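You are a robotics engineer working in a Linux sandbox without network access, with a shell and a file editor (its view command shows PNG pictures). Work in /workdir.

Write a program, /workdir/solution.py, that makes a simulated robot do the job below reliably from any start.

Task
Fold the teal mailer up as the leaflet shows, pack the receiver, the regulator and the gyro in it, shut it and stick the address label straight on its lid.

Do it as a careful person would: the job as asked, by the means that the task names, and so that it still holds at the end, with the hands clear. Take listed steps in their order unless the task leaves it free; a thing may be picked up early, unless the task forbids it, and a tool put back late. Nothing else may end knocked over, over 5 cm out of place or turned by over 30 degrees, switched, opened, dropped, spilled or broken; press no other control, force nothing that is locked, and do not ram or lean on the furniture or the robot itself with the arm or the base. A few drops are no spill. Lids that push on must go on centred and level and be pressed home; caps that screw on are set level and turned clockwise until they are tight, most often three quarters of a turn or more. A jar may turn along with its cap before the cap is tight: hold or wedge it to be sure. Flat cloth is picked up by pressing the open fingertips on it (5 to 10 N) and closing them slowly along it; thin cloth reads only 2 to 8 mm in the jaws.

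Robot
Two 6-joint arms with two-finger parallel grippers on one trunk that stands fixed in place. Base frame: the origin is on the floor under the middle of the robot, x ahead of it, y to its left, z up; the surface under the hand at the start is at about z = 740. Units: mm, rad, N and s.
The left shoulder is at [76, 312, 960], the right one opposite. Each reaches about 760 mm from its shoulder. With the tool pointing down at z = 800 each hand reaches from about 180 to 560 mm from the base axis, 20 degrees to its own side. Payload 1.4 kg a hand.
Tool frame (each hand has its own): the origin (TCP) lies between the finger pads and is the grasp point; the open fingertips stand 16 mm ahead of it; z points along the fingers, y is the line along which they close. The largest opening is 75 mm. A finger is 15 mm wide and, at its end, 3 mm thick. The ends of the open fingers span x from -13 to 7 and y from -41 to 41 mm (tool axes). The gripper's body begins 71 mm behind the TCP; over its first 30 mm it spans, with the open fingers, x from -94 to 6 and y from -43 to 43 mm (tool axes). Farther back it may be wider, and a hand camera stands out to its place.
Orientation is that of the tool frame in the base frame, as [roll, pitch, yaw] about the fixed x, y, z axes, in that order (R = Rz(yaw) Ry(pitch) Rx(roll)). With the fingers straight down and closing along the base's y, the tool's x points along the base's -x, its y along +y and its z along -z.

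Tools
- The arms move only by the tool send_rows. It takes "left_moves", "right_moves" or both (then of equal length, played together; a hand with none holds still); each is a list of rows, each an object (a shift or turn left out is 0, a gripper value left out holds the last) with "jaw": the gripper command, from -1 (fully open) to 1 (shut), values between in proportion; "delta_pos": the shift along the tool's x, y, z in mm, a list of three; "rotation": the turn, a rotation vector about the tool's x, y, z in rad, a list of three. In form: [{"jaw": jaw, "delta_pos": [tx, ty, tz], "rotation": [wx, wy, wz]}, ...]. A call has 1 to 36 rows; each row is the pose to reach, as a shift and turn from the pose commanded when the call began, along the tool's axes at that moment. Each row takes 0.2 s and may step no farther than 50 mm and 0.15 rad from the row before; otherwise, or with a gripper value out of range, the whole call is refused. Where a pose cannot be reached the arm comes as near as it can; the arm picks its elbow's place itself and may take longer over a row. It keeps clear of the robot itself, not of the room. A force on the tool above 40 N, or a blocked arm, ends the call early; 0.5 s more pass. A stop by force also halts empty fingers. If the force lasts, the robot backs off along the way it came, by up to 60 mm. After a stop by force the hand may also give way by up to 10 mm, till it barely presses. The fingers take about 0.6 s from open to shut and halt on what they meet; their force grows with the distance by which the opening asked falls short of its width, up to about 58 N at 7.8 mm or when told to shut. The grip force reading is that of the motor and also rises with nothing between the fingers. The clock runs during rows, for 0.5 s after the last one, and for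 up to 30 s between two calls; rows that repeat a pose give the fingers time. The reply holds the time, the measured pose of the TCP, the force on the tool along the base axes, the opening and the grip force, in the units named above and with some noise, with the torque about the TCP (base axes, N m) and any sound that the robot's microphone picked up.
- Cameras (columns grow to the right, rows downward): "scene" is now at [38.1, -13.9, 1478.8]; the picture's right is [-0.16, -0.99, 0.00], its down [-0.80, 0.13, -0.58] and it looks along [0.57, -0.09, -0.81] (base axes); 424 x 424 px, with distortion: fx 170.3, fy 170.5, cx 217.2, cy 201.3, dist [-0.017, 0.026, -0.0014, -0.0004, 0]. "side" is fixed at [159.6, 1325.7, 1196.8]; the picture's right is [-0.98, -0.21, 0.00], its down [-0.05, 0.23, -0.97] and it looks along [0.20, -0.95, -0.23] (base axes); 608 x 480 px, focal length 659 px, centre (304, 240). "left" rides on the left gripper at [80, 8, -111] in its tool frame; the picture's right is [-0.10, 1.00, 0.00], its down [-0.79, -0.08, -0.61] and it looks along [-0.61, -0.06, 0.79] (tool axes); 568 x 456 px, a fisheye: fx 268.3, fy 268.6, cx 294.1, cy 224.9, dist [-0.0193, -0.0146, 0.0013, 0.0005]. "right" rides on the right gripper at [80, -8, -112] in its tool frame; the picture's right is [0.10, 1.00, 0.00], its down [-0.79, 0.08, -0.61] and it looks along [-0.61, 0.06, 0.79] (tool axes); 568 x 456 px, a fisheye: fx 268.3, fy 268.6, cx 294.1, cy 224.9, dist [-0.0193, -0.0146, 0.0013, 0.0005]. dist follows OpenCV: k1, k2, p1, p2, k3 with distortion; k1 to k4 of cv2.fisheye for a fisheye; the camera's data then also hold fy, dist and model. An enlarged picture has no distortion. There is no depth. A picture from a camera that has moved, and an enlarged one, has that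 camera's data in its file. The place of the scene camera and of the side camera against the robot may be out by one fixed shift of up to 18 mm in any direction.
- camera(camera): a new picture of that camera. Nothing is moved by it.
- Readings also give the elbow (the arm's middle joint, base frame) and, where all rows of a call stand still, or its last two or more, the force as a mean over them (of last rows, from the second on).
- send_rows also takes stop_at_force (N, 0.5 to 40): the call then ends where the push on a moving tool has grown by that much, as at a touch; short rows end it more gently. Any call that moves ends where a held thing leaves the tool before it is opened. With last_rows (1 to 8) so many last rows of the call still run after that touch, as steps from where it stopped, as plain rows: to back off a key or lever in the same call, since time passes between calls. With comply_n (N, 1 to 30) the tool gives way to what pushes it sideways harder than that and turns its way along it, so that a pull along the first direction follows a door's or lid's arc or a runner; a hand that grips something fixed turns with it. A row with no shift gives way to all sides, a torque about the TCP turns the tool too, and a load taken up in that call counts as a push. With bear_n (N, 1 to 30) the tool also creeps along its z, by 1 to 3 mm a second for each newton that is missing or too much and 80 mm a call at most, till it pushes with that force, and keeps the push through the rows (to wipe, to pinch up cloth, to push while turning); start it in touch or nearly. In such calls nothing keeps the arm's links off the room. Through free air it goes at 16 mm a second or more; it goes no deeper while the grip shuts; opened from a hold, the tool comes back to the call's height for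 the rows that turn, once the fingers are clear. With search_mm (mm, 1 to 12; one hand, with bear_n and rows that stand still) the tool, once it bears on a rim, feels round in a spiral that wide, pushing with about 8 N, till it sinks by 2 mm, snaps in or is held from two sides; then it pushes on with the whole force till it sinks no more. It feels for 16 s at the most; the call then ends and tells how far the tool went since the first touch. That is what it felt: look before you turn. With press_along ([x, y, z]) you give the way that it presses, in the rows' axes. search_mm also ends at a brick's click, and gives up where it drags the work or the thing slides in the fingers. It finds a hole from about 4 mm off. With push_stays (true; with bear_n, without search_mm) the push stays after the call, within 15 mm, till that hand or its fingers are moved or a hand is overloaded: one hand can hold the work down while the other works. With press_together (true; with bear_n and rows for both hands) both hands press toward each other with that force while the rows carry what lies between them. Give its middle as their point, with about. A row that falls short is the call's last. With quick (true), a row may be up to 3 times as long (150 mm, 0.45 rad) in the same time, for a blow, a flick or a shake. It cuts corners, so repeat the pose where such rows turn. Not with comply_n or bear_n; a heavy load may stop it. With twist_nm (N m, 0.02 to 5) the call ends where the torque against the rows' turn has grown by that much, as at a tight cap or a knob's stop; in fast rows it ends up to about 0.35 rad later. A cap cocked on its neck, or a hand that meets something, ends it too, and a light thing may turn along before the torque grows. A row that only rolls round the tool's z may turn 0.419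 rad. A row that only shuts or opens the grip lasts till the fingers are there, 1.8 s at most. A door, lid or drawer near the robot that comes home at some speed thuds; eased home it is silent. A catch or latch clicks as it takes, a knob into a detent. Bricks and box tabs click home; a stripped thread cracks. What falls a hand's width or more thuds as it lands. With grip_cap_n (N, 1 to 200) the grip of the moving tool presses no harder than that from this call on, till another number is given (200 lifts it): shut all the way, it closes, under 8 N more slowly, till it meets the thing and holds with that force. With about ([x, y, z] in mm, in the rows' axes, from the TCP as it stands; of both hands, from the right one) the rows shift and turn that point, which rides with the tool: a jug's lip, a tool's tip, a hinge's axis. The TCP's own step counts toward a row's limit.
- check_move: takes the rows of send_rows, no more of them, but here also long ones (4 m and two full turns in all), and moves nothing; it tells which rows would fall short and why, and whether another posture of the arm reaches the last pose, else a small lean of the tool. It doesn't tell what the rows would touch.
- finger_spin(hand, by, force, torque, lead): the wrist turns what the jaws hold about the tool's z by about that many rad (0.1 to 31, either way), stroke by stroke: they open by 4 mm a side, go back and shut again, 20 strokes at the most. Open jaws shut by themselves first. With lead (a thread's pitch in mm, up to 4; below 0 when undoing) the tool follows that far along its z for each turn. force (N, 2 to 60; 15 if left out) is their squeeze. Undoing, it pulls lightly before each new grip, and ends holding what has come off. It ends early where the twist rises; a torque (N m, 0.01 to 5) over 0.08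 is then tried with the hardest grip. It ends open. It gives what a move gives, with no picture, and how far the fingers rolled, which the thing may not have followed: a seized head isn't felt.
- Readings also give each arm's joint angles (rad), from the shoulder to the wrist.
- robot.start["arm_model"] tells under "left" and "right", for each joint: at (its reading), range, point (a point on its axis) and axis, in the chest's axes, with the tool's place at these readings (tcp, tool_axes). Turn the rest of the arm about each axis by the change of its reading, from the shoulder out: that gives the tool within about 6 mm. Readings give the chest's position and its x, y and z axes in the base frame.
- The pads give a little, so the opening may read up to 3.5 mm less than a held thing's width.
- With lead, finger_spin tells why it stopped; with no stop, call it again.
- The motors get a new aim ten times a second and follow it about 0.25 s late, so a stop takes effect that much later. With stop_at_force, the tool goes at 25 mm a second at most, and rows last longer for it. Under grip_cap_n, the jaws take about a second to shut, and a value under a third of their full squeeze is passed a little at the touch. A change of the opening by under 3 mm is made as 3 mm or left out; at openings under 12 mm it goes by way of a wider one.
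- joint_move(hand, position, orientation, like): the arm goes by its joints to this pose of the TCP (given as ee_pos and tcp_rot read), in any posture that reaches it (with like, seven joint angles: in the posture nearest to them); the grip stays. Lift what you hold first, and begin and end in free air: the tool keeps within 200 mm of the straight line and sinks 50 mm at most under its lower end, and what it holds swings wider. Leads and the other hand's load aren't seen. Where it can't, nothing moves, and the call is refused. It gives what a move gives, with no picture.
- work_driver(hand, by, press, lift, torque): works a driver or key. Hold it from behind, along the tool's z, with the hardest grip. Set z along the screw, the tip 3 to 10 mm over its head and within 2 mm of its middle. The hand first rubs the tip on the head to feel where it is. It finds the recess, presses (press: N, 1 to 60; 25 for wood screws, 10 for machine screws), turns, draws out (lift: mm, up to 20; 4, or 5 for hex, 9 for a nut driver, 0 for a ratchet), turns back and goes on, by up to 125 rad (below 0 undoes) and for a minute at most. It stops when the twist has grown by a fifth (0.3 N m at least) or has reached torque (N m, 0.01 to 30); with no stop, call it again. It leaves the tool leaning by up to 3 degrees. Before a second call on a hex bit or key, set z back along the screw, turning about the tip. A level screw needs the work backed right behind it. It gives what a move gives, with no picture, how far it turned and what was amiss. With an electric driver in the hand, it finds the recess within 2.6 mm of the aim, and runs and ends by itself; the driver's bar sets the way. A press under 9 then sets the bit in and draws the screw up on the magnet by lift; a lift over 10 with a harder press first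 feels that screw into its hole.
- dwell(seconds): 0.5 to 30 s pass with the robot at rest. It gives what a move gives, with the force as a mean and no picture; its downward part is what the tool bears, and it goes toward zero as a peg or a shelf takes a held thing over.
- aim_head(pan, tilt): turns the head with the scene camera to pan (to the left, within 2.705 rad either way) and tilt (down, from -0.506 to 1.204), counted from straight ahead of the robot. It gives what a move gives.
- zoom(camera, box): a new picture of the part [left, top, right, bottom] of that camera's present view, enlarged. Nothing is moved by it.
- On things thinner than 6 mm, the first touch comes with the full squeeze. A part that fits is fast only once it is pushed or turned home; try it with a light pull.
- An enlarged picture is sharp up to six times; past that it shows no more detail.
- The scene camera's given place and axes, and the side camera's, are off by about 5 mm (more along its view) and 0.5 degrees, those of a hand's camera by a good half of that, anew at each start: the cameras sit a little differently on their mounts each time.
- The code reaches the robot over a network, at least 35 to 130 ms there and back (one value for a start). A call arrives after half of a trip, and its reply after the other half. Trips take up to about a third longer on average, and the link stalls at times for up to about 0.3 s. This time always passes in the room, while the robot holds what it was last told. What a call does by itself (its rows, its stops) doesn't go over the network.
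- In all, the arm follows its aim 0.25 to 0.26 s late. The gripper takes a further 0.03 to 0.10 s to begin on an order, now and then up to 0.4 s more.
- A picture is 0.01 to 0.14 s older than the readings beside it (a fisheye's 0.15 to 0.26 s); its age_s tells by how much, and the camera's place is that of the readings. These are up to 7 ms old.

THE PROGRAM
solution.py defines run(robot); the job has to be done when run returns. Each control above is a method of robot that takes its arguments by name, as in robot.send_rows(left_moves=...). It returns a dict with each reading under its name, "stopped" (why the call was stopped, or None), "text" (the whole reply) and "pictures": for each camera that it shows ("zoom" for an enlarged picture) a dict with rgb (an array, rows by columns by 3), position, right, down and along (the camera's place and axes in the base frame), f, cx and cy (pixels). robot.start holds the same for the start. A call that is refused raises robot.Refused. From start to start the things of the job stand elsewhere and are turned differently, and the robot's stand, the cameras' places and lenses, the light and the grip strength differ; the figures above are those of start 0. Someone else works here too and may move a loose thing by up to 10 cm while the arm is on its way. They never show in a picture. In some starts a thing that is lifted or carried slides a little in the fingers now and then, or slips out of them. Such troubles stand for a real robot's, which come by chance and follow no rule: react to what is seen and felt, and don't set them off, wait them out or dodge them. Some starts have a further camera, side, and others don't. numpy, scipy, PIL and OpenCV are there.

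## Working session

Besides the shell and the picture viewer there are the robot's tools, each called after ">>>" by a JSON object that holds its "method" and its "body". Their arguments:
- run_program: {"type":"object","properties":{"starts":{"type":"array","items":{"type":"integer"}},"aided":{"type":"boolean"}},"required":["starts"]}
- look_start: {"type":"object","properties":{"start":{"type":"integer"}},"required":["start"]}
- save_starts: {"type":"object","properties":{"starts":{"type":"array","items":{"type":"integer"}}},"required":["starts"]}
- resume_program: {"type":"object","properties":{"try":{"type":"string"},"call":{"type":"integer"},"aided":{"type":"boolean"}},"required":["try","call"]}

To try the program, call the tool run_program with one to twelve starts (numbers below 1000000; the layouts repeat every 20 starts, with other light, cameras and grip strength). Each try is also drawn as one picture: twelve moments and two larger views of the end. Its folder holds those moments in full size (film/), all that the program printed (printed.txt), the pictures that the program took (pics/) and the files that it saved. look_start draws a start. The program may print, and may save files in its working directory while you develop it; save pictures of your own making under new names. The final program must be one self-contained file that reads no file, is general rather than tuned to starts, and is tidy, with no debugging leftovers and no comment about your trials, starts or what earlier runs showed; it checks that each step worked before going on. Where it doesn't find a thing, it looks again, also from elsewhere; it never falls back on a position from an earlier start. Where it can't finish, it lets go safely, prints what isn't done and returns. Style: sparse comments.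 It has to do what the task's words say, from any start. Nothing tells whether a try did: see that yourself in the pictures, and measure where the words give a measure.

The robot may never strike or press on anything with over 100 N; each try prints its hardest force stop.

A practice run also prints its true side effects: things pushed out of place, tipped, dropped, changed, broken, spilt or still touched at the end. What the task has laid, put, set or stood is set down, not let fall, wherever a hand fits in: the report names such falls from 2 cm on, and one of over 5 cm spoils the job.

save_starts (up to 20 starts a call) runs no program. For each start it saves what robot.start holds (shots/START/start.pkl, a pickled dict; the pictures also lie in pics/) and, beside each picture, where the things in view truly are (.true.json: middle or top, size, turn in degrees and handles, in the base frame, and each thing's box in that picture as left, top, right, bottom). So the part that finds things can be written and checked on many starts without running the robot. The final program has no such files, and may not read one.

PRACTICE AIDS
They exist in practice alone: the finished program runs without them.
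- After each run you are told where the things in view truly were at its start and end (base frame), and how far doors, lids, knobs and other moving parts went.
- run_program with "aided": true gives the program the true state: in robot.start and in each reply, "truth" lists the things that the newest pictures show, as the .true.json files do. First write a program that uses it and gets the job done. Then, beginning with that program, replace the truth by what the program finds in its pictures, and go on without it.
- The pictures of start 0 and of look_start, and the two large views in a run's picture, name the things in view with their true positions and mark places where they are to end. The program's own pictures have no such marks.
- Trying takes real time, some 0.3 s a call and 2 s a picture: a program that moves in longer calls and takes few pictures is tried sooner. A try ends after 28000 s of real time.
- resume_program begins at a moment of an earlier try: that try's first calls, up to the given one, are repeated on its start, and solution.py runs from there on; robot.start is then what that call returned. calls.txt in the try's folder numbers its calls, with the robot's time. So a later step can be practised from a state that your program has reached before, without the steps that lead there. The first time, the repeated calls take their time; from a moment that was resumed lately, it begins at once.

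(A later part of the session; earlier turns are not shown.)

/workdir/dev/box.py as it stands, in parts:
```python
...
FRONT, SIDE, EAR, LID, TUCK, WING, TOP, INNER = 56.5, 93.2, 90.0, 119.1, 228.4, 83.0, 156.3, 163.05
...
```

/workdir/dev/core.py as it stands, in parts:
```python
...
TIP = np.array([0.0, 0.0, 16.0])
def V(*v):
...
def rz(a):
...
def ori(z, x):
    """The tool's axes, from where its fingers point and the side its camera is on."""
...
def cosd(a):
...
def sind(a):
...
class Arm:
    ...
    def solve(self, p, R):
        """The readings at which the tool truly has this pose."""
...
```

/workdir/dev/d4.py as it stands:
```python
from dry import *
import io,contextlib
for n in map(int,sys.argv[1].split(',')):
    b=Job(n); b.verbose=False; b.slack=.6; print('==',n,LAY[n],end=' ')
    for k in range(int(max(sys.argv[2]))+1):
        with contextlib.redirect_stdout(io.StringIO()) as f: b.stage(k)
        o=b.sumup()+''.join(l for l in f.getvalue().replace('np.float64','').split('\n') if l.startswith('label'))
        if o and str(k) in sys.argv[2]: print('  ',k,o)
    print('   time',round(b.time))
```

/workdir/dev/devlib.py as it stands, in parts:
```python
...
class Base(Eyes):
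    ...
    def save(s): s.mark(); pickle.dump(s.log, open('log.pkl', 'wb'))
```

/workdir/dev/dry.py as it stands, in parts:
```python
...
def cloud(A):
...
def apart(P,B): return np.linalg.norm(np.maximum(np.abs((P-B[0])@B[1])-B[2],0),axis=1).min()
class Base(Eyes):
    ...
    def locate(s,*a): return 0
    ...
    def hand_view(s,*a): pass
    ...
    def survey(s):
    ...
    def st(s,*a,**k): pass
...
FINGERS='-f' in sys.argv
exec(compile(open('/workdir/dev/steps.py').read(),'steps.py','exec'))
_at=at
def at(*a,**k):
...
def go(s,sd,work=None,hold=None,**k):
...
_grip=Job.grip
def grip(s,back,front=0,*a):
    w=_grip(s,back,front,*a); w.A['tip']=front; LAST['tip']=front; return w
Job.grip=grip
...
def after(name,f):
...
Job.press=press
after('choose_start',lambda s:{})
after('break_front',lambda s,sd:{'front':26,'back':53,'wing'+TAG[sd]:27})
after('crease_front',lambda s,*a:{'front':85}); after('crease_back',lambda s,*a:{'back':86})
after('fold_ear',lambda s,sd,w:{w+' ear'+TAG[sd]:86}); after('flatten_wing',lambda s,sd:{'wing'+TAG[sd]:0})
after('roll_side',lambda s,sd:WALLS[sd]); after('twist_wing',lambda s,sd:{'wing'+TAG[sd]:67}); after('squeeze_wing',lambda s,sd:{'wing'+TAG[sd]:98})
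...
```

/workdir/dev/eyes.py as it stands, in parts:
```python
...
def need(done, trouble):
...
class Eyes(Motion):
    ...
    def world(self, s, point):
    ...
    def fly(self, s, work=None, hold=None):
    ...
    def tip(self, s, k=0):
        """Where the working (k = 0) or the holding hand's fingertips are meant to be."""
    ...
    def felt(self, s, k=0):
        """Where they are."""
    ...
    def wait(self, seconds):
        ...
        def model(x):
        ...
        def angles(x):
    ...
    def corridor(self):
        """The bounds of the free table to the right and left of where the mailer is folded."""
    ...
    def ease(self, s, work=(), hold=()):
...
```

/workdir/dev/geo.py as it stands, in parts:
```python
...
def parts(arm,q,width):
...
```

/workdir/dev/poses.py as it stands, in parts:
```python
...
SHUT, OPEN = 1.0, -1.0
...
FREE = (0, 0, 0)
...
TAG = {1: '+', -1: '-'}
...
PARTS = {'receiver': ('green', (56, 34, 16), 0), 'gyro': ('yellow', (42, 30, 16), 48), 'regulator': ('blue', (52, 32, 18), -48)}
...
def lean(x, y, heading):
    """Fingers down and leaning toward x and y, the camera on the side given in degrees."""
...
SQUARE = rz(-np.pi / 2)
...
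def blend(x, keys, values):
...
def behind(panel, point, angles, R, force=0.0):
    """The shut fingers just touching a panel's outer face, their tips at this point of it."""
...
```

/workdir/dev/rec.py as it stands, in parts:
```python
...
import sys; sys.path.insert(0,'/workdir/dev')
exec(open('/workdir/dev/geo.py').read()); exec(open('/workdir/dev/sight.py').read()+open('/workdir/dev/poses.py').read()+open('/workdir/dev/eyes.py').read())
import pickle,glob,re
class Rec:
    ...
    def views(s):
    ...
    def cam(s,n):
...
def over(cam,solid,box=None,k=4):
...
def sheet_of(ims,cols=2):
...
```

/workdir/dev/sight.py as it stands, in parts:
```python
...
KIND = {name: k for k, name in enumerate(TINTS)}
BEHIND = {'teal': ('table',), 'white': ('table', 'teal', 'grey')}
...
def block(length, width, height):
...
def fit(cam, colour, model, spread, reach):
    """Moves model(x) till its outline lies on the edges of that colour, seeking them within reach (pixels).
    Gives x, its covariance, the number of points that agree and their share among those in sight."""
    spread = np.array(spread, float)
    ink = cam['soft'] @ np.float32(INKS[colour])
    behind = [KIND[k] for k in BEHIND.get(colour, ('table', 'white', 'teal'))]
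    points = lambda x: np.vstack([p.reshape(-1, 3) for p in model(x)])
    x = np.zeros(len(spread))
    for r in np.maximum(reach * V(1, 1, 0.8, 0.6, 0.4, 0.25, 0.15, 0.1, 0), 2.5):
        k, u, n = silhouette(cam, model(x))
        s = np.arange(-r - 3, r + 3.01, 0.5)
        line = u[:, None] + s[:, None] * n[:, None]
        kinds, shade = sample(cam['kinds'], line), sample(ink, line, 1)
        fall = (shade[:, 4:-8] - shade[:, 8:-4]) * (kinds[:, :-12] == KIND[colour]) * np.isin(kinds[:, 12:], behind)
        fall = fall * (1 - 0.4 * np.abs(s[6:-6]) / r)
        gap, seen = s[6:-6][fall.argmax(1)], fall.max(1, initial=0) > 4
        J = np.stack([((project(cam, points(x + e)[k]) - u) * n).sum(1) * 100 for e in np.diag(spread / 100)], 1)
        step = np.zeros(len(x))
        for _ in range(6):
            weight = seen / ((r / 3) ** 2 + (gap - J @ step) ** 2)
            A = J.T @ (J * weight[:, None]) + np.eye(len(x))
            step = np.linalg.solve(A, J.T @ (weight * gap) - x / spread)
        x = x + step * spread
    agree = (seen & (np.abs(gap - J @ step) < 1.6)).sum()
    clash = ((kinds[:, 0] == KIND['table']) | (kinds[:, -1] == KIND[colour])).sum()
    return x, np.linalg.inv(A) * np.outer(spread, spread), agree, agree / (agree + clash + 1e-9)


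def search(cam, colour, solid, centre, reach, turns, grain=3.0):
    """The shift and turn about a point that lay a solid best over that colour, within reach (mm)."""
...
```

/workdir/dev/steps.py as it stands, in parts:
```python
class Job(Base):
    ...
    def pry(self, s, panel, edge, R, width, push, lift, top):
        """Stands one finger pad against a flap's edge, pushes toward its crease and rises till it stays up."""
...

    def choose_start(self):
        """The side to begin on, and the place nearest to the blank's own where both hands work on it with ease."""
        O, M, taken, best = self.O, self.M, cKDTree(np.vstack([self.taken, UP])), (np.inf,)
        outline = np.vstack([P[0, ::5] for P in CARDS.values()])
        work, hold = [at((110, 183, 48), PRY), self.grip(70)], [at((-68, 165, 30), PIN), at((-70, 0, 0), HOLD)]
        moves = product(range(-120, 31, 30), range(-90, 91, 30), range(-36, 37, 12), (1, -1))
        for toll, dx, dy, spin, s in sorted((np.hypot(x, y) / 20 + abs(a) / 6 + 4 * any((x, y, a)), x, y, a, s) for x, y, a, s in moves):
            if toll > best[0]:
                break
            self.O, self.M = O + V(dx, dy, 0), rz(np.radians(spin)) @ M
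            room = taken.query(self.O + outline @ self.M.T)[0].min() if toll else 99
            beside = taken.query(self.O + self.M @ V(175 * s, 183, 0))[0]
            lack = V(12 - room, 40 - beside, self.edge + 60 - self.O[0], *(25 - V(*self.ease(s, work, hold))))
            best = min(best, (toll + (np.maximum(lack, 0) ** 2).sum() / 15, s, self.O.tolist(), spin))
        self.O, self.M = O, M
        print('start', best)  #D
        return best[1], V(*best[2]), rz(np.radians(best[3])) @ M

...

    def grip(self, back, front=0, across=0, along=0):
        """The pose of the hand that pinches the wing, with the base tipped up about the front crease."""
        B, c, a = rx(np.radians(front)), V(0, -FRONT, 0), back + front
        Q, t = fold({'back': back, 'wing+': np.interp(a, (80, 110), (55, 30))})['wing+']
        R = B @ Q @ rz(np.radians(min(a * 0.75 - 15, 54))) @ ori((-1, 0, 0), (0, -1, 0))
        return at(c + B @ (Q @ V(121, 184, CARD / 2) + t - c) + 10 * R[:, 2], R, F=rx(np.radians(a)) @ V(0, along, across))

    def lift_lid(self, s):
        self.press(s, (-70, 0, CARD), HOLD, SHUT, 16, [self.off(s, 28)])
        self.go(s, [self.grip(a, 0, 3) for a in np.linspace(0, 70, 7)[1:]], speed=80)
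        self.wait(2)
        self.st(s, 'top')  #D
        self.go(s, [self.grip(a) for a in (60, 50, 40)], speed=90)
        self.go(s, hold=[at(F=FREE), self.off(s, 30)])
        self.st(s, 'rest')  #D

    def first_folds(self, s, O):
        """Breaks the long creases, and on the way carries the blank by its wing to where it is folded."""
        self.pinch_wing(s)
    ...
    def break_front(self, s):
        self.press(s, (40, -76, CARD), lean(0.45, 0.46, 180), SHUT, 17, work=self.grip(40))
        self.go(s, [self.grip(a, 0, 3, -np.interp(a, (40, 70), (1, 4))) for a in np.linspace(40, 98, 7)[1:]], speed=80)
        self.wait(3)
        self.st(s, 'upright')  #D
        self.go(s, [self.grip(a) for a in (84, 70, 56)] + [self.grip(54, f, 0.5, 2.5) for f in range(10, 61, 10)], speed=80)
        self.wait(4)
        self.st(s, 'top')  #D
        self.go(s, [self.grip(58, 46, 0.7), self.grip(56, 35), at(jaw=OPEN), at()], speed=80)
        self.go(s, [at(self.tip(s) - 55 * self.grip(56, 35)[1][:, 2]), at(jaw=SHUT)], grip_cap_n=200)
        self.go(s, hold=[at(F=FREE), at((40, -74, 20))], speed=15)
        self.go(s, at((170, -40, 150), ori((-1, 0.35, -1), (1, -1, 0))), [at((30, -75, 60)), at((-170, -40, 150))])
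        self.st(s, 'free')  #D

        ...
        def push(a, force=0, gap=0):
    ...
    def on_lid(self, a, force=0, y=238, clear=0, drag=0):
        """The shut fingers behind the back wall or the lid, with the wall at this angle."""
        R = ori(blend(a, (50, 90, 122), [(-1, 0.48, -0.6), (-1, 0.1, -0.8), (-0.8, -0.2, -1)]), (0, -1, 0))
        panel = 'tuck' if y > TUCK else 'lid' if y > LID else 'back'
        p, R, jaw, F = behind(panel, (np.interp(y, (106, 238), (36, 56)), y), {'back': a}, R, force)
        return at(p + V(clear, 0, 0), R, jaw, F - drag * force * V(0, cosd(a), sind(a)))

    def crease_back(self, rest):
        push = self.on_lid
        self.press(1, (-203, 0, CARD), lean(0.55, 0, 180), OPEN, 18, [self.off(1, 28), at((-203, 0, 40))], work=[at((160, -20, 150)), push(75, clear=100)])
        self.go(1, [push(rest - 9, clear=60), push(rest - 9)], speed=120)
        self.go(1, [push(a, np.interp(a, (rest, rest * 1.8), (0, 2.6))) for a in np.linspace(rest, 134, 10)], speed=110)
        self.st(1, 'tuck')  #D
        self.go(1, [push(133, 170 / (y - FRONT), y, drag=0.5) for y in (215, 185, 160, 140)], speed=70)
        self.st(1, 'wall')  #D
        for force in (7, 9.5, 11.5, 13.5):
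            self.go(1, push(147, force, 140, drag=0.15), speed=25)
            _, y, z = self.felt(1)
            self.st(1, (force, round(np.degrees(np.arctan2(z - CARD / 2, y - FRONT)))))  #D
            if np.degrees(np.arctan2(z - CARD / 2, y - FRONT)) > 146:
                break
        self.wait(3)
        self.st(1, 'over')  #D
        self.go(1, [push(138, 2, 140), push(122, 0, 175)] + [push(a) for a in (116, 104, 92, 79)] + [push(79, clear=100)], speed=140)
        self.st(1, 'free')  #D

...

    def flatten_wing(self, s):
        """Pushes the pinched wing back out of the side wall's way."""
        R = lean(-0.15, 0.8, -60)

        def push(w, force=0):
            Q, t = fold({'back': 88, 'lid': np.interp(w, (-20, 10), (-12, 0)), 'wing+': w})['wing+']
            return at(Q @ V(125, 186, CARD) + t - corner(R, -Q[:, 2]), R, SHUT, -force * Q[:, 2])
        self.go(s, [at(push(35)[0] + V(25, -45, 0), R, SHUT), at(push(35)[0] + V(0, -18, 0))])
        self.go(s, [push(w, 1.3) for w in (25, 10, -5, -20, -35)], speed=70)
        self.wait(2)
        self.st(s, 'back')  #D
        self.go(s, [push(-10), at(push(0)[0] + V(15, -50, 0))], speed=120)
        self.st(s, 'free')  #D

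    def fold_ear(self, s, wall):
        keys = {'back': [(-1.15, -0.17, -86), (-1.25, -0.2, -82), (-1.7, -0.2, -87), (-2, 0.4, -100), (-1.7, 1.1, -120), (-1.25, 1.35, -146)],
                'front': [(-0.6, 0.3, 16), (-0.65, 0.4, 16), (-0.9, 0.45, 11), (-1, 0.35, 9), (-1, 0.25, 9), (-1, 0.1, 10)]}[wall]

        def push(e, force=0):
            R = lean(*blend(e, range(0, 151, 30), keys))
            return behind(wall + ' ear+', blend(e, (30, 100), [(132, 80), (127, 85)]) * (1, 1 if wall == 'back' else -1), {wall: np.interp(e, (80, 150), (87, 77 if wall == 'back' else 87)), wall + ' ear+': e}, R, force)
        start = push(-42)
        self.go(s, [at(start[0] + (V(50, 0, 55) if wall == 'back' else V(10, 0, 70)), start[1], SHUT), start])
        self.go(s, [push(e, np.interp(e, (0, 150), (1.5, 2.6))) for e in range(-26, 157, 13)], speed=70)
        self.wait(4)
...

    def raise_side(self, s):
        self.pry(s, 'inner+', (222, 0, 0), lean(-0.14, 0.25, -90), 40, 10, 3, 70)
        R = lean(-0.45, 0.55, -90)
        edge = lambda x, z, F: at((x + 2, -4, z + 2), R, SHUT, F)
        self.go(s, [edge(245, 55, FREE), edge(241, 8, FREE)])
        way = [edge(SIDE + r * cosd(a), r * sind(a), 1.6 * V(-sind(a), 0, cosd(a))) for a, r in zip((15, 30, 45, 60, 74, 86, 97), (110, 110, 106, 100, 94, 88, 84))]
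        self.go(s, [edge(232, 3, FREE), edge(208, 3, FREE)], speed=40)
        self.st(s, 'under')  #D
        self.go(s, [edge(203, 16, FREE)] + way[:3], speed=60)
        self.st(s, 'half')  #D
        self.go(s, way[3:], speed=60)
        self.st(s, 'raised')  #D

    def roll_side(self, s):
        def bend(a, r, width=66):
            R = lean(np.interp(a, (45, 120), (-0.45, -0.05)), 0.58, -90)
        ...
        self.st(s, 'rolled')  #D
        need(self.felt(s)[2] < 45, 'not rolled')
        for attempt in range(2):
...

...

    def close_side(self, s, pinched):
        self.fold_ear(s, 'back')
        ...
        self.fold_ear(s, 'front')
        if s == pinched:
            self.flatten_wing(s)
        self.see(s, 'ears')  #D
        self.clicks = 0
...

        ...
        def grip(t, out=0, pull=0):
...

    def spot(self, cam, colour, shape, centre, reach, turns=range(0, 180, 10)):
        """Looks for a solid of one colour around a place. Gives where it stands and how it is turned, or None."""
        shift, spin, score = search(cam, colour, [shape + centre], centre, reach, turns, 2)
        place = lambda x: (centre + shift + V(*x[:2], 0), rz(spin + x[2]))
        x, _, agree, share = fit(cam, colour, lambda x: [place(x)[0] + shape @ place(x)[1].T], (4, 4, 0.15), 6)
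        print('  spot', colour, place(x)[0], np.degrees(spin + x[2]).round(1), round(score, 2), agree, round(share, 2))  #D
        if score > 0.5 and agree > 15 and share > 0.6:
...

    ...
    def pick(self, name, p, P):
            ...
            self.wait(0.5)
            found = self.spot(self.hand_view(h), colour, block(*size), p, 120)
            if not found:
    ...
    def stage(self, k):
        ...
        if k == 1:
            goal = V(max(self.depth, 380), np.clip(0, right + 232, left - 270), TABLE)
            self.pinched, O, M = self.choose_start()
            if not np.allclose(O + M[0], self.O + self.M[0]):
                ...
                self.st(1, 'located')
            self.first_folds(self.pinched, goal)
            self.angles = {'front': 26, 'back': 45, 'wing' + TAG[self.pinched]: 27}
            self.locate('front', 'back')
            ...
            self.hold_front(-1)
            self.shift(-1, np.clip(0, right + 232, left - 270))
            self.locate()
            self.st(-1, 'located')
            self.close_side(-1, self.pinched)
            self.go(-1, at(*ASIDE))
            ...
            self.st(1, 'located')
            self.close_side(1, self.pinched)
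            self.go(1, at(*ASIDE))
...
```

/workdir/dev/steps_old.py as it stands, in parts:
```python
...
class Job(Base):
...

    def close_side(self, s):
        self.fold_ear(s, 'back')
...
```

```bash
cd /workdir; cp dev/steps.py dev/steps_082.py; python3 - <<'E'
import re
p='dev/steps.py'; s=open(p).read()
def rep(a,b):
    global s
    assert s.count(a)==1,(s.count(a),a); s=s.replace(a,b)
rep('''    def grip(self, back, front=0, across=0, along=0):''','''    def grip(self, back, front=0, across=0, along=0, wing=None):''')
rep("""'wing+': np.interp(a, (80, 110), (55, 30))})['wing+']""","""'wing+': np.interp(a, (80, 110), (55, 30)) if wing is None else wing})['wing+']""")
rep("""        self.wait(4)
        self.st(s, 'top')  #D
        self.go(s, [self.grip(58, 46, 0.7), self.grip(56, 35), at(jaw=OPEN), at()], speed=80)
        self.go(s, [at(self.tip(s) - 55 * self.grip(56, 35)[1][:, 2]), at(jaw=SHUT)], grip_cap_n=200)
""","""        self.st(s, 'top')  #D
        self.go(s, [self.grip(54, 60, 0.5, 2.5, wing) for wing in (10, -10, -28)], speed=80)
        self.wait(2)
        self.st(s, 'untwisted')  #D
        self.go(s, [self.grip(55, 56, 0.5, 1.5, -12), self.grip(58, 46, 0.7, wing=0), self.grip(56, 35, wing=0), at(jaw=OPEN), at()], speed=80)
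        self.go(s, [at(self.tip(s) - 55 * self.grip(56, 35, wing=0)[1][:, 2]), at(jaw=SHUT)], grip_cap_n=200)
""")
rep("[(-1, 0.48, -0.6), (-1, 0.1, -0.8), (-0.8, -0.2, -1)]","[(-1, 0.55, -0.6), (-1, 0.25, -0.7), (-0.8, -0.1, -1)]")
s=s.replace('clear=100','clear=90')
a=s.index('    def flatten_wing'); b=s.index('    def fold_ear'); s=s[:a]+s[b:]
rep("""        if s == pinched:
            self.flatten_wing(s)
""","")
rep("def close_side(self, s, pinched):","def close_side(self, s):")
s=s.replace("self.close_side(-1, self.pinched)","self.close_side(-1)").replace("self.close_side(1, self.pinched)","self.close_side(1)")
a=s.index('    def raise_side'); b=s.index('    def roll_side')
s=s[:a]+'''    def raise_side(self, s):
        """Lifts the side flap by its end, then pushes the outer wall itself upright."""
        R = lean(-0.45, 0.55, -90)
        edge = lambda x, z, F=FREE: at((x + 2, -4, z + 2), R, SHUT, F)
        arc = lambda force, *way: [edge(SIDE + r * cosd(a), r * sind(a), force * V(-sind(a), 0, cosd(a))) for a, r in way]
        self.pry(s, 'inner+', (222, 0, 0), lean(-0.14, 0.25, -90), 40, 10, 3, 60)
        self.go(s, [edge(245, 55), edge(241, 9)])
        self.go(s, [edge(232, 4.5), edge(208, 4.5)], speed=40)
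        self.st(s, 'under')  #D
        self.go(s, [edge(203, 16)] + arc(1.6, (15, 110), (30, 110), (45, 106), (60, 100), (70, 96)), speed=60)
        self.st(s, 'half')  #D
        self.go(s, arc(1.6, (52, 82), (42, 62)) + arc(2.7, (55, 57), (70, 56), (85, 56), (97, 56)), speed=60)
        self.st(s, 'raised')  #D

'''+s[b:]
rep("goal = V(max(self.depth, 380), np.clip","goal = V(380, np.clip")
rep("""            self.pinched, O, M = self.choose_start()""","""            s, O, M = self.choose_start()""")
rep("""            self.first_folds(self.pinched, goal)
            self.angles = {'front': 26, 'back': 45, 'wing' + TAG[self.pinched]: 27}""","""            self.first_folds(s, goal)
            self.angles = {'front': 26, 'back': 45}""")
rep("""            self.shift(-1, np.clip(0, right + 232, left - 270))
            self.locate()""","""            self.shift(-1, np.clip(0, right + 232, left - 270))
            self.angles['front'] = 87
            self.locate('back')""")
rep("""        need(self.felt(s)[2] < 45, 'not rolled')""","""        need(self.felt(s)[2] < 35, 'not rolled')""")
rep('''turns=range(0, 180, 10)):
        """Looks for a solid''','''turns=range(0, 180, 10), rise=1):
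        """Looks for a solid''')
rep("""        place = lambda x: (centre + shift + V(*x[:2], 0), rz(spin + x[2]))
        x, _, agree, share = fit(cam, colour, lambda x: [place(x)[0] + shape @ place(x)[1].T], (4, 4, 0.15), 6)
        print('  spot', colour, place(x)[0], np.degrees(spin + x[2]).round(1), round(score, 2), agree, round(share, 2))  #D""",
"""        place = lambda x: (centre + shift + x[:3], rz(spin + x[3]))
        x, _, agree, share = fit(cam, colour, lambda x: [place(x)[0] + shape @ place(x)[1].T], (4 + rise, 4 + rise, rise, 0.15), 6 + rise / 2)
        print('  spot', colour, place(x)[0], np.degrees(spin + x[3]).round(1), round(score, 2), agree, round(share, 2))  #D""")
rep("found = self.spot(self.hand_view(h), colour, block(*size), p, 120)","found = self.spot(self.hand_view(h), colour, block(*size), p, 120, rise=7)")
open(p,'w').write(s)
p='dev/sight.py'; s=open(p).read()
rep("""    behind = [KIND[k] for k in BEHIND.get(colour, ('table', 'white', 'teal'))]""","""    behind = [KIND[k] for k in BEHIND.get(colour, ('table', 'white', 'teal', 'grey'))]""")
open(p,'w').write(s)
p='dev/dry.py'; s=open(p).read()
rep("; after('flatten_wing',lambda s,sd:{'wing'+TAG[sd]:0})","")
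rep("'back':53,'wing'+TAG[sd]:27}","'back':45,'wing'+TAG[sd]:0}")
rep("""def grip(s,back,front=0,*a):
    w=_grip(s,back,front,*a)""","""def grip(s,back,front=0,*a,**k):
    w=_grip(s,back,front,*a,**k)""")
open(p,'w').write(s)
E
cat > dev/a3.py <<'E'
from rec import *
R=Rec(sys.argv[1]); ims=[]
for n,c,T in R.views():
    if n>int(sys.argv[2]) and c=='left':
      for name in PARTS:
        colour,size,_=PARTS[name]; cam=R.cam(n); centre=V(*T[name]['centre'][:2],744); shape=block(*size); rise=7
        shift,spin,score=search(cam,colour,[shape+centre],centre,120,range(0,180,10),2)
        place=lambda x:(centre+shift+x[:3],rz(spin+x[3])); model=lambda x:[place(x)[0]+shape@place(x)[1].T]
        x,_,agree,share=fit(cam,colour,model,(4+rise,4+rise,rise,.15),6+rise/2); print(n,name,(shift+x[:3]).round(1),round((np.degrees(spin+x[3])-T[name]['yaw']+90)%180-90,1),round(score,2),agree,round(share,2))
        if score>.5: ims.append(over(cam,model(x),k=2))
sheet_of(ims[:6])
E
cd dev; python3 a3.py 082_start4 180; cd ..; time ./d4 1234
```

```text
184 receiver [ 3.4  0.6 -8.3] 0.4 0.66 56 0.97
184 gyro [  9.5   6.3 -12.8] 6.0 0.68 43 0.96
184 regulator [ 3.6 -1.8 -8.4] 0.6 0.6 44 1.0
203 receiver [116.  68.   0.] 0.0 0.0 0 0.0
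203 gyro [ 3.   5.5 -9.1] -0.4 0.69 56 1.0
203 regulator [ 15.2 -13.8   1.8] -58.0 0.2 3 0.6
210 receiver [-22.  10.   0.] -60.0 0.15 0 0.0
210 gyro [ 3.2  2.1 -8.9] -0.2 0.68 50 0.89
210 regulator [ 3.6 -2.2 -8.8] 0.9 0.62 57 1.0
218 receiver [ 96. 108.   0.] -40.0 0.08 0 0.0
218 gyro [  5.6   5.2 -11.1] 1.3 0.69 56 1.0
218 regulator [ 3.8 -0.  -8.7] -0.0 0.51 50 1.0
225 receiver [  6. -24.   0.] -30.0 0.0 0 0.0
225 gyro [ 2.7  6.  -9. ] -1.1 0.7 56 1.0
225 regulator [20.9 -5.2  2.5] -35.5 0.19 4 0.8
232 receiver [ 56. -34.   0.] 0.0 0.0 0 0.0
232 gyro [ 3.7  5.5 -9.3] 0.1 0.69 55 1.0
232 regulator [ 3.2  2.  -8.2] 2.0 0.35 21 1.0
237 receiver [-72.  60.   0.] -50.0 0.12 0 0.0
237 gyro [  5.5  -0.8 -10.6] -1.1 0.67 54 1.0
237 regulator [ 2.6 -3.7 -8. ] 0.0 0.56 53 1.0
== 0 (334, -87, -80)    1 cgap=23@pry:26 r plank=18@break_front:112
== 1 (237, 4, -77)    1 r plank=16@break_front:112
   2 r obst leaflet=11body@crease_back:157
== 2 (294, -36, -70)    1 r plank=16@break_front:112
   2 r obst leaflet=0body@crease_back:157
   3 l plank=12@seat:250
   4 r plank=13@seat:250
== 3 (259, 39, -109)    1 l plank=16@break_front:112
   2 r obst leaflet=3body@crease_back:157
   3 l plank=17@seat:250
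== 4 (258, -112, -104)    1 l plank=16@break_front:112 r m=-7j6@break_front:118
   2 r obst leaflet=1body@crease_back:157
   4 r plank=13@seat:250
== 5 (399, -82, -75)    1 cgap=22@pry:26 r plank=18@break_front:112
== 6 (279, -43, -100)    1 r plank=18@break_front:112
== 7 (263, -44, -102)    1 r plank=11@lift_lid:92
   2 r obst leaflet=0body@crease_back:157
   3 l plank=10@seat:250
   4 r plank=8@seat:250
== 8 (263, 9, -109)    1 l plank=15@break_front:112
   2 r obst leaflet=7body@crease_back:157
== 9 (394, 142, -101)    1 r plank=16@break_front:112
== 10 (356, -23, -76)    1 r plank=16@break_front:112
== 11 (333, 47, -114)    1 l plank=16@break_front:112
== 12 (411, -11, -71)    1 r plank=16@break_front:112
== 13 (349, -32, -84)    1 r plank=16@break_front:112
== 14 (374, -110, -62)    1 cgap=20@pry:26
== 15 (257, -3, -98)    1 r plank=16@break_front:112
   2 r obst leaflet=0body@crease_back:157
   3 l plank=7@seat:250
   4 r plank=10@seat:250
== 16 (277, -100, -113)    1 l plank=15@break_front:112 r m=4j6@break_front:118
== 17 (348, -40, -73)    1 l plank=16@break_front:112 r m=-2j6@break_front:118
== 18 (311, -14, -72)    1 r plank=17@break_front:112
== 19 (281, 49, -76)    1 l plank=15@break_front:112
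   2 r obst leaflet=8body@crease_back:157
real	4m17.277s
user	8m29.562s
sys	0m0.862s
```

```bash
cd /workdir; cat dev/geo.py | head -62; cat > dev/a7.py <<'E'
from dry import *
b=Job(15); b.M=SQUARE; print(b.B['leaflet'][0])
arm=b.arm['right']
def ev(a,z,x,clear=0):
    R=ori(z,x); p,R,j,F=behind('tuck',(56,238),{'back':a},R); p=p+V(clear,0,0); e=[];l=[];c=[]
    for X,Y in ((385,-40),(400,40),(400,-40)):
        b.O=V(X,Y,740); pw,Rw=b.world(1,(p,R))[:2]; e.append(arm.ease(pw,Rw)); q,_=arm.solve(pw-Rw@TIP,Rw); P=parts(arm,q,0)
        l.append(min(apart(v,b.B['leaflet']) for v in P.values()))
    T,names=cloud({'back':a+9,'front':85})
    c=min(T.query(((v-b.O)@b.M)[::2])[0].min() for n,v in P.items() if n!='finger')
    return round(min(e)),round(l[0]),round(l[1]),round(c)
for z in ((-1,.55,-.6),(-1,.7,-.6),(-1,.55,-.8),(-1,.7,-.9),(-1,.9,-.8)):
    print(z,[ev(34,z,(0,-1,k)) for k in (0,-.3,-.6,-1)])
E
python3 dev/a7.py
```

```text
"""offline checks: hand shape, distances, drawing"""
import sys; sys.path.insert(0,'/workdir/dev')
exec(open('/workdir/dev/core.py').read()+open('/workdir/dev/box.py').read())
from scipy.spatial import cKDTree
np.set_printoptions(precision=1, suppress=True, linewidth=200)
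def _finger():
    P=[]
    for z in np.arange(16,-59,-4.):
        x0=np.interp(-z,[-16,32,43,53],[-6,-48,-60,-94]); t=np.interp(-z,[-16,12,60],[3,7,25])
        for x in np.linspace(x0,6.5,max(int((6.5-x0)/5),2)+1): P+=[(x,0,z),(x,t,z)]
        for y in np.arange(0,t,5): P+=[(x0,y,z),(6.5,y,z)]
    return np.array(P)
FING=_finger()
def _box(lo,hi,d=8):
    g=np.stack(np.meshgrid(*[np.linspace(a,b,int((b-a)/d)+2) for a,b in zip(lo,hi)],indexing='ij'),-1).reshape(-1,3)
    return g[((g==lo)|(g==hi)).any(1)]
def _cyl(a,b,r,d=9):
    a,b=V(*a),V(*b); z=unit(b-a); x=unit(np.cross(z,[.3,.5,.81])); y=np.cross(z,x)
    return np.array([a+(b-a)*t+r*(np.cos(u)*x+np.sin(u)*y) for t in np.linspace(0,1,int(np.linalg.norm(b-a)/d)+2) for u in np.arange(0,6.28,d/r)]+[a,b])
BODY=np.vstack([_box((-94,-43,-86),(6,43,-60)),_cyl((-44,0,-86),(-44,0,-195),29),_box((-92,-15,-108),(-72,15,-86))])
CAMB=np.vstack([_box((-15,-5,-126),(80,5,-116)),_box((74,-18,-134),(100,18,-106))])
def parts(arm,q,width):
    p,R,sh,el,wr,hub,mo=arm.fk(q,True)
    f=np.vstack([(FING+[0,width/2,0])*[1,s,1] for s in (1,-1)])
    ac=rz(arm.sign*q[0])[:,1]
    return dict(finger=p+f@R.T, body=p+BODY@R.T, cam=p+CAMB@R.T,
        wrist=np.vstack([_cyl(hub-mo*30,hub-mo*100,31),_cyl(wr-ac*42,wr+ac*42,33),_cyl(wr,hub,40)]), fore=_cyl(wr,el,36,14))
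def sheet(angles,d=4):
    out={}
    for n,(R,t) in fold(angles).items():
        o=np.array(PANELS[n][3],np.float32); lo,hi=o.min(0),o.max(0)
        g=[(x,y) for x in np.arange(lo[0],hi[0],d) for y in np.arange(lo[1],hi[1],d) if cv2.pointPolygonTest(o,(float(x),float(y)),False)>0]
        for a,b in zip(o,np.roll(o,1,0)): g+=[a+(b-a)*u for u in np.linspace(0,1,int(np.linalg.norm(b-a)/2)+2)]
        g=np.array(g); out[n]=np.c_[g,np.full(len(g),1.5)]@R.T+t
    return out
def plank(P):
    d=np.maximum(np.abs(P-[0,0,830])-[160,450,30],0); return np.linalg.norm(d,axis=1).min()
def frame(x,y,yaw): return V(x,y,740),rz(np.radians(yaw))
def check(F,angles,tag='',draw=None,**hands):
    """hands: r=(tip,R,width) in the M frame"""
    O,M=F; S=sheet(angles); names=np.concatenate([[n]*len(v) for n,v in S.items()]); T=cKDTree(np.vstack(list(S.values()))); H={}; out=tag
    for k,(tip,R,w) in hands.items():
        a=Arm({'r':'right','l':'left'}[k]); q,m=a.ik(O+M@V(*tip)-M@R@TIP,M@R); P=parts(a,q,w); j=np.minimum(q-a.LOW,a.HIGH-q).argmin()
        out+=f' | {k} m{np.degrees(m):.0f}(j{j+1}) plank{plank(np.vstack(list(P.values()))):.0f}'
        P={n:(v-O)@M for n,v in P.items()}; H[k]=P
        for n,v in P.items():
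            d,i=T.query(v); b=d.argmin()
            if d[b]<15: out+=f' {n}:{names[i[b]]}={d[b]-1.5:.0f}'
            if n!='finger' and v[:,2].min()<15: out+=f' {n}:table={v[:,2].min():.0f}'
    if len(H)==2:
        d=[(cKDTree(v).query(u)[0].min(),n,m) for n,u in H['r'].items() for m,v in H['l'].items()]; d=min(d); out+=f' | gap {d[0]:.0f} {d[1]}-{d[2]}'
    print(out)
    if draw is not None:
        ims=[]
        for A in (V([1,0,0],[0,-1,0],[0,0,1]),V([1,0,0],[0,0,-1],[0,-1,0]),V([0,1,0],[0,0,-1],[1,0,0])):
            im=np.full((330,420,3),255,np.uint8); L=[(np.vstack(list(S.values())),(150,150,0))]+[(v,{'finger':(0,0,200),'cam':(0,160,0)}.get(n,(60,60,60) if k=='r' else (160,100,100))) for k in H for n,v in H[k].items() if n!='fore']
            Q=np.vstack([v@A.T for v,c in L]); C=np.vstack([np.tile(c,(len(v),1)) for v,c in L]); o=Q[:,2].argsort(); u=(Q[o,:2]*.75+[210,165 if A[2,2] else 300]).astype(int); ok=(u>=0).all(1)&(u<[420,330]).all(1)
            im[u[ok,1],u[ok,0]]=C[o][ok]; cv2.putText(im,tag,(3,12),0,.4,(0,0,0)); ims.append(im)
        draw.append(np.hstack(ims))
def show(draw): cv2.imwrite('/workdir/pics/a.png',np.vstack(draw))
LAY=[(334,-87,-80),(237,4,-77),(294,-36,-70),(259,39,-109),(258,-112,-104),(399,-82,-75),(279,-43,-100),(263,-44,-102),(263,9,-109),(394,142,-101),(356,-23,-76),(333,47,-114),(411,-11,-71),(349,-32,-84),(374,-110,-62),(257,-3,-98),(277,-100,-113),(348,-40,-73),(311,-14,-72),(281,49,-76)]
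def mir(tip,z,x,w=0,s=1): m=V(s,1,1); return (V(*tip)*m,ori(V(*z)*m,V(*x)*m),w)
[670.  -23.  862.9]
(-1, 0.55, -0.6) [(36, 0, 0, 17), (36, 0, 0, 16), (38, 6, 0, 13), (38, 11, 0, 9)]
(-1, 0.7, -0.6) [(45, 0, 0, 7), (46, 5, 0, 9), (46, 21, 9, 7), (47, 10, 0, 4)]
(-1, 0.55, -0.8) [(22, 0, 0, 11), (21, 0, 0, 11), (23, 0, 0, 11), (23, 6, 0, 9)]
(-1, 0.7, -0.9) [(27, 0, 0, 4), (26, 0, 0, 3), (27, 0, 0, 3), (29, 2, 0, 3)]
(-1, 0.9, -0.8) [(47, 0, 0, 4), (55, 18, 6, 6), (52, 10, 0, 4), (48, 0, 0, 1)]
```

View /workdir/start0/pics/000_side.png

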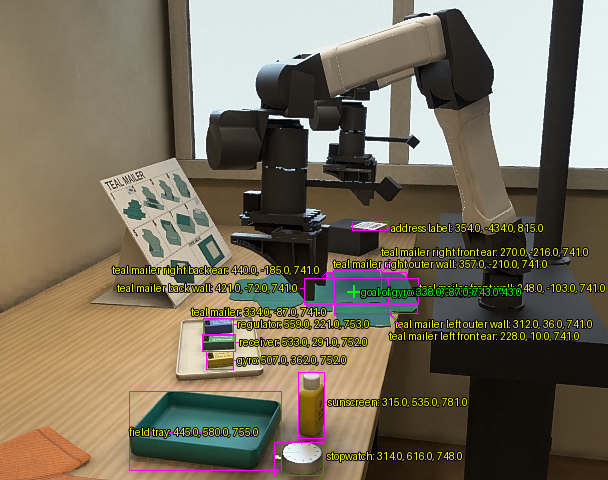

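```bash
cd /workdir; python3 - <<'E'
from PIL import Image
import glob
ims=[]
for n in (15,2,7):
    a=Image.open(f'shots/{n}/pics/000_scene.png').convert('RGB'); ims.append(a.crop((110,60,330,230)).resize((660,510),Image.LANCZOS))
print(glob.glob('shots/15/pics/*'),glob.glob('shots/2/pics/*side*'),glob.glob('shots/7/pics/*side*'))
o=Image.new('RGB',(1320,1020))
for i,a in enumerate(ims): o.paste(a,(i%2*660,i//2*510))
o.save('pics/a.png')
E
ls runs/082_start7/pics | head -40 | tr '\n' ' '; ./sh 82 7 2 2
```

```text
['shots/15/pics/000_scene.png', 'shots/15/pics/000_left.json', 'shots/15/pics/000_left.png', 'shots/15/pics/000_side.true.json', 'shots/15/pics/000_scene.json', 'shots/15/pics/000_scene.true.json', 'shots/15/pics/000_right.true.json', 'shots/15/pics/000_right.png', 'shots/15/pics/000_left.true.json', 'shots/15/pics/000_side.json', 'shots/15/pics/000_right.json', 'shots/15/pics/000_side.png'] ['shots/2/pics/000_side.true.json', 'shots/2/pics/000_side.json', 'shots/2/pics/000_side.png'] ['shots/7/pics/000_side.true.json', 'shots/7/pics/000_side.json', 'shots/7/pics/000_side.png']
000_left.json 000_left.png 000_right.json 000_right.png 000_scene.json 000_scene.png 000_side.json 000_side.png 003_scene.json 003_scene.png 004_zoom.json 004_zoom.png 007_right.json 007_right.png 008_left.json 008_left.png 012_right.json 012_right.png 013_left.json 013_left.png 017_right.json 017_right.png 018_left.json 018_left.png 022_right.json 022_right.png 023_left.json 023_left.png 026_right.json 026_right.png 027_left.json 027_left.png 031_right.json 031_right.png 032_left.json 032_left.png 035_right.json 035_right.png 036_left.json 036_left.png [72] over  r 34,16,36 d 0,0,2 F -1,-6,4 w75 box 8,-2,1 -2 F=137 B=43 Lfe=-4 Rfe=-4
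[73] free  r 65,-44,103 d -1,0,0 F -1,0,-1 w75 box 8,-2,1 -2 B=43 F=78 Lw=31
  locate False [ 0.3 -0. ] 0.2 {'front': 69, 'back': 42} 266 0.88
[74] located  r 64,-44,103 d -1,0,0 F -1,0,-1 w75 box 8,-2,1 -2 B=43 F=78 Lw=31
[78] tuck  r 59,-71,133 d -3,6,4 F 1,2,0 box 8,-2,2 -2 L=6 Lw=31
[79] wall  r 43,8,62 d -2,-4,5 F 1,2,1 box 8,-2,2 -2 L=4 B=132 F=78
[80] (7, 141)  r 44,0,47 d -3,-10,5 F 3,7,9 box 8,-2,1 -2 L=9 B=141 Rbe=-7 F=76
[81] (9.5, 143)  r 45,-2,45 d -4,-8,7 F 0,4,7 box 8,-2,1 -2 L=9 B=143 Rbe=-13 F=75
[82] (11.5, 145)  r 45,-4,43 d -4,-7,9 F 0,6,9 box 8,-2,1 -2 L=8 B=145 Rbe=-18 F=73
[83] (13.5, 148)  r 45,-5,41 d -4,-5,11 F -1,6,10 box 8,-2,1 -2 B=147 L=8 Rbe=-23 F=71
[84] over  r 45,-7,39 d -4,-4,13 F 0,5,9 box 8,-3,1 -2 B=149 L=7 Rbe=-29 F=69
[85] free  r 157,108,174 d -1,1,3 F -2,-5,0 box 8,-4,2 -3 Lbe=-12 Lw=24 Rbe=-12
  locate False [1.3 0.7] -0.7 {'front': 68, 'back': 90} 304 0.92
[87] located  r 192,-38,149 d 0,-1,1 F 1,2,-1 box 9,-5,2 -2 Lw=24 Rbe=-12
clock 178.4
```

View /workdir/pics/a.png

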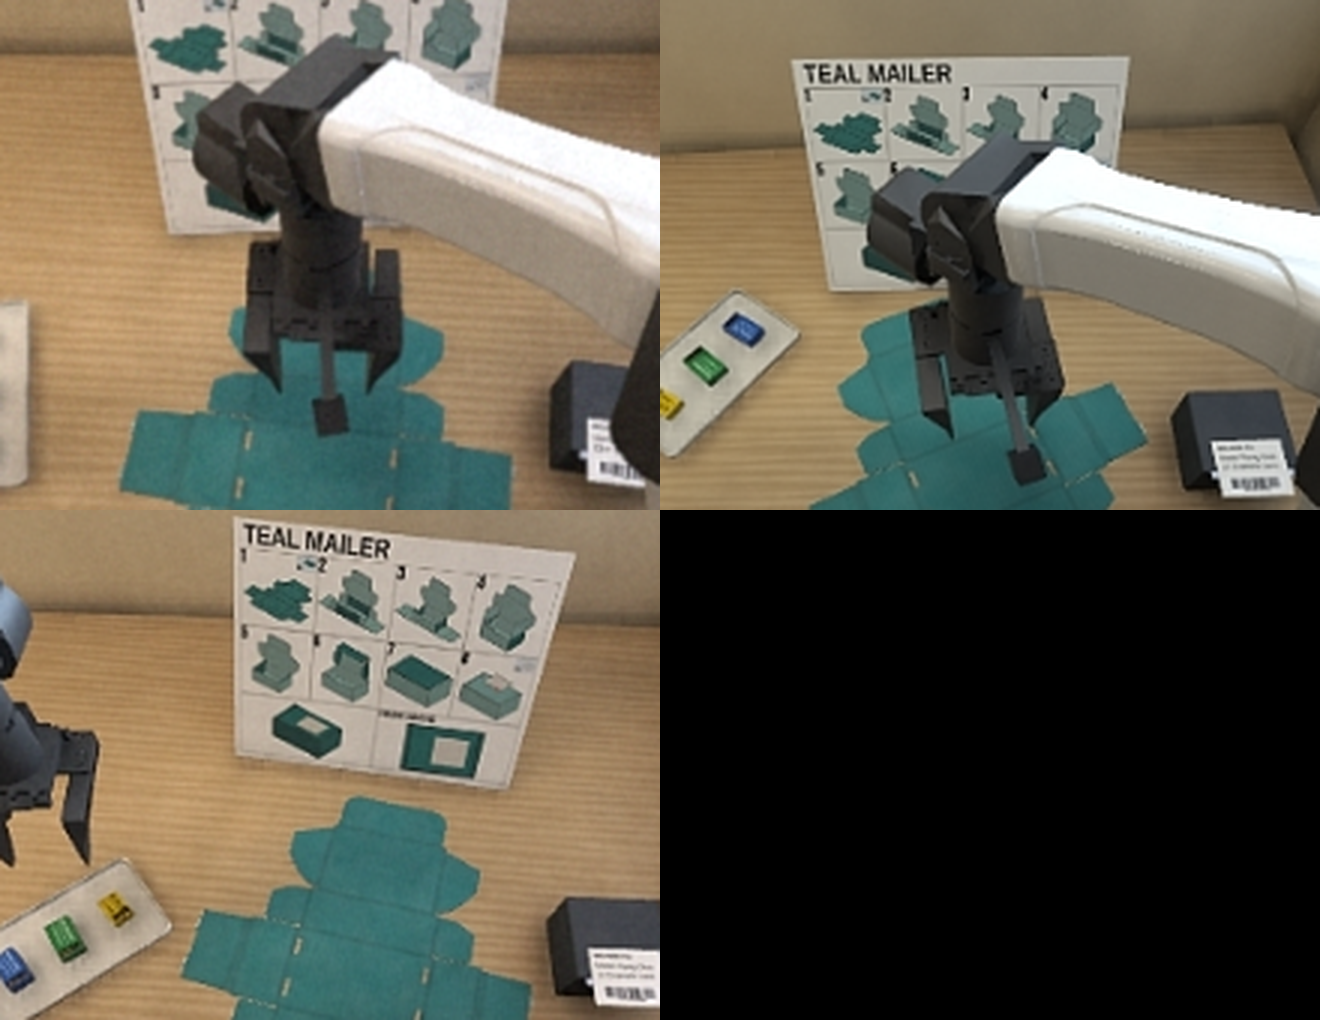

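```bash
cd /workdir; cat > dev/a7.py <<'E'
from dry import *
b=Job(15); b.M=SQUARE
arm=b.arm['right']
def ev(a,z,x,X0=56,card=7):
    R=ori(z,x); p,R,j,F=behind('tuck',(X0,240),{'back':a},R); e=[];l=[];c=[]
    for X,Y in ((385,-40),(395,40),(395,-40)):
        b.O=V(X,Y,740); pw,Rw=b.world(1,(p,R))[:2]; e.append(arm.ease(pw,Rw)); 
    q,_=arm.solve(pw-Rw@TIP,Rw); P=parts(arm,q,0)
    l=min(apart(v,b.B['leaflet']) for v in P.values())
    T,names=cloud({'back':a+card,'front':85})
    c=min((T.query(((v-b.O)@b.M)[::2])[0].min(),n) for n,v in P.items() if n!='finger')
    return round(min(e)),round(l),round(c[0]),c[1]
out=[]
for zy,zz,k,X0 in product((.5,.65,.8,1.0),(-.3,-.45,-.6),(-.3,-.6,-1,-1.5),(60,)):
    r=ev(35,(-1,zy,zz),(0,-1,k),X0); out.append((min(r[0]-10,r[1],r[2]*1.5),zy,zz,k,r))
for o in sorted(out)[::-1][:10]: print(o)
E
python3 dev/a7.py
```

```text
(15.0, 0.8, -0.6, -0.6, (49, 16, 10, 'body'))
(15, 0.5, -0.3, -1, (32, 15, 11, 'body'))
(13, 0.65, -0.45, -0.6, (41, 13, 9, 'body'))
(13, 0.65, -0.6, -1, (45, 13, 13, 'body'))
(13, 0.5, -0.45, -1, (36, 13, 16, 'body'))
(12.0, 0.65, -0.45, -1, (41, 16, 8, 'body'))
(12, 0.5, -0.45, -1.5, (36, 12, 9, 'body'))
(11, 0.65, -0.6, -0.6, (44, 11, 14, 'body'))
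(10, 0.5, -0.6, -1, (40, 10, 20, 'body'))
(9.0, 0.8, -0.45, -0.6, (46, 21, 6, 'body'))
```

```bash
cd /workdir; python3 - <<'E'
p='dev/steps.py'; s=open(p).read()
def rep(a,b):
    global s
    assert s.count(a)==1,(s.count(a),a); s=s.replace(a,b)
rep("R = ori(blend(a, (50, 90, 122), [(-1, 0.55, -0.6), (-1, 0.25, -0.7), (-0.8, -0.1, -1)]), (0, -1, 0))",
    "R = ori(blend(a, (40, 90, 122), [(-1, 0.65, -0.6), (-1, 0.25, -0.7), (-0.8, -0.1, -1)]), (0, -1, np.interp(a, (40, 75), (-0.9, 0))))")
rep("np.interp(y, (106, 238), (36, 56))","np.interp(y, (106, 238), (36, 58))")
rep("""        self.go(s, at((170, -40, 150), ori((-1, 0.35, -1), (1, -1, 0))), [at((30, -75, 60)), at((-170, -40, 150))])
""","""        self.go(s, hold=[at((30, -75, 60)), at((-170, -40, 150))])
        self.fly(s, at((170, -40, 150), ori((-1, 0.35, -1), (1, -1, 0))))
""")
open(p,'w').write(s)
E
(python3 dev/d4.py 4,15 12 > /tmp/o1 & python3 dev/d4.py 17,2,9 123 > /tmp/o2; wait; cat /tmp/o1 /tmp/o2) | cut -c1-250
```

```text
== 4 (258, -112, -104)    1 l plank=16@break_front:112 r m=-7j6@break_front:118
   time 138
== 15 (257, -3, -98)    1 r plank=16@break_front:112
   time 138
== 17 (348, -40, -73)    1 l plank=16@break_front:112 r m=-2j6@break_front:118
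   time 259
== 2 (294, -36, -70)    1 r plank=16@break_front:112
   3 l plank=12@seat:251
   time 248
== 9 (394, 142, -101)    1 r plank=16@break_front:112
   2 r obst feeder=0cam@crease_back:158
   time 260
```

```bash
cd /workdir; sed -n '116,120p;156,159p' dev/steps.py; cat > dev/a8.py <<'E'
from dry import *
for n in range(20):
    b=Job(n); b.verbose=False; b.survey(); r,l=b.corridor(); f=b.B['feeder']; P=np.array([f[0]+f[1]@V(x,y,0) for x in (-60,60) for y in (-59,59)])
    y=np.clip(0,r+232,l-270); print(n,r,l,y,[(round(y-p[1]),round(p[0]-385)) for p in P if p[1]>f[0][1]])
E
python3 dev/a8.py
```

```text
        self.go(s, [self.grip(a) for a in (84, 70, 56)] + [self.grip(54, f, 0.5, 2.5) for f in range(10, 61, 10)], speed=80)
        self.st(s, 'top')  #D
        self.go(s, [self.grip(54, 60, 0.5, 2.5, wing) for wing in (10, -10, -28)], speed=80)
        self.wait(2)
        self.st(s, 'untwisted')  #D
        push = self.on_lid
        self.press(1, (-203, 0, CARD), lean(0.55, 0, 180), OPEN, 18, [self.off(1, 28), at((-203, 0, 40))], work=[at((160, -20, 150)), push(75, clear=90)])
        self.go(1, [push(rest - 9, clear=60), push(rest - 9)], speed=120)
        self.go(1, [push(a, np.interp(a, (rest, rest * 1.8), (0, 2.6))) for a in np.linspace(rest, 134, 10)], speed=110)
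0 -375.0 235.0 -35.0 [(339, -22), (377, 90)]
1 -285.0 300.0 0.0 [(277, -110), (293, 7)]
2 -300.0 260.0 -10.0 [(286, -144), (292, -26)]
3 -270.0 285.0 0.0 [(250, -97), (302, 9)]
4 -410.0 140.0 -130.0 [(275, -64), (284, 54)]
5 -395.0 230.0 -40.0 [(392, -25), (352, 86)]
6 -300.0 235.0 -35.0 [(324, -108), (261, -8)]
7 -305.0 205.0 -65.0 [(238, -144), (240, -26)]
8 -355.0 210.0 -60.0 [(289, -52), (322, 61)]
9 -240.0 480.0 0.0 [(239, 36), (237, 154)]
10 -400.0 300.0 0.0 [(394, 8), (457, 109)]
11 -265.0 355.0 0.0 [(303, -57), (263, 54)]
12 -285.0 480.0 0.0 [(327, 17), (266, 118)]
13 -300.0 310.0 0.0 [(295, -29), (345, 78)]
14 -365.0 200.0 -70.0 [(305, 5), (287, 121)]
15 -285.0 345.0 0.0 [(272, -136), (288, -19)]
16 -395.0 180.0 -90.0 [(299, -64), (349, 43)]
17 -395.0 155.0 -115.0 [(283, -47), (279, 71)]
18 -280.0 245.0 -25.0 [(290, -58), (250, 53)]
19 -265.0 255.0 -15.0 [(266, -101), (245, 15)]
```

```bash
cd /workdir; python3 - <<'E'
p='dev/steps.py'; s=open(p).read()
def rep(a,b):
    global s
    assert s.count(a)==1,(s.count(a),a); s=s.replace(a,b)
rep("work=[at((160, -20, 150)), push(75, clear=90)])","work=[at((150, -20, 160)), push(75, clear=50)])")
rep("[push(rest - 9, clear=60), push(rest - 9)]","[push(rest + 10, clear=42), push(rest - 9, clear=42), push(rest - 9)]")
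rep('''    def choose_start(self):''','''    def choose_start(self, goal):''')
rep("""        moves = product(""","""        self.O, self.M = goal, SQUARE
        later = {s: self.ease(s, [self.grip(54, 60, wing=-28)])[0] for s in (1, -1)}
        moves = product(""")
rep("lack = V(12 - room, 40 - beside, self.edge + 60 - self.O[0], *","lack = V(12 - room, 40 - beside, self.edge + 60 - self.O[0], 18 - later[s], *")
rep("s, O, M = self.choose_start()","s, O, M = self.choose_start(goal)")
open(p,'w').write(s)
p='dev/dry.py'; s=open(p).read()
rep("after('choose_start',lambda s:{})","after('choose_start',lambda s,g:{})")
open(p,'w').write(s)
p='dev/d4.py'; s=open(p).read()
rep("l.startswith('label')","l.startswith(('label','start'))")
open(p,'w').write(s)
E
(python3 dev/d4.py 4,16,14,8 12 > /tmp/o1 & python3 dev/d4.py 17,9,7,12 12 > /tmp/o2; wait; cat /tmp/o1 /tmp/o2) | cut -c1-250
```

```text
== 4 (258, -112, -104)    1 r plank=0@drag:67 r m=5j3@drag:69start ((6.0), -1, [258.0, -112.0, 740.0], 12)
   time 149
== 16 (277, -100, -113)    1 r plank=0@drag:67 r m=6j3@drag:69start ((8.0), -1, [277.0, -100.0, 740.0], 24)
   time 149
== 14 (374, -110, -62)    1 cgap=20@pry:26start ((0.0), -1, [374.0, -110.0, 740.0], 0)
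   time 138
== 8 (263, 9, -109)    1 l plank=15@break_front:114start ((2.584755732122696), 1, [263.0, 9.0, 740.0], 0)
   time 138
== 17 (348, -40, -73)    1 l plank=0@glide:59 r plank=17@break_front:114start ((8.07145777348816), -1, [288.0, -70.0, 740.0], 0)
   time 150
== 9 (394, 142, -101)    1 r plank=16@break_front:114start ((7.0), -1, [334.0, 142.0, 740.0], 0)
   time 150
== 7 (263, -44, -102)    1 r plank=11@lift_lid:94start ((0.0), -1, [263.0, -44.0, 740.0], 0)
   time 138
== 12 (411, -11, -71)    1 r plank=16@break_front:114start ((6.121320343559643), -1, [381.0, -41.0, 740.0], 0)
   time 150
```

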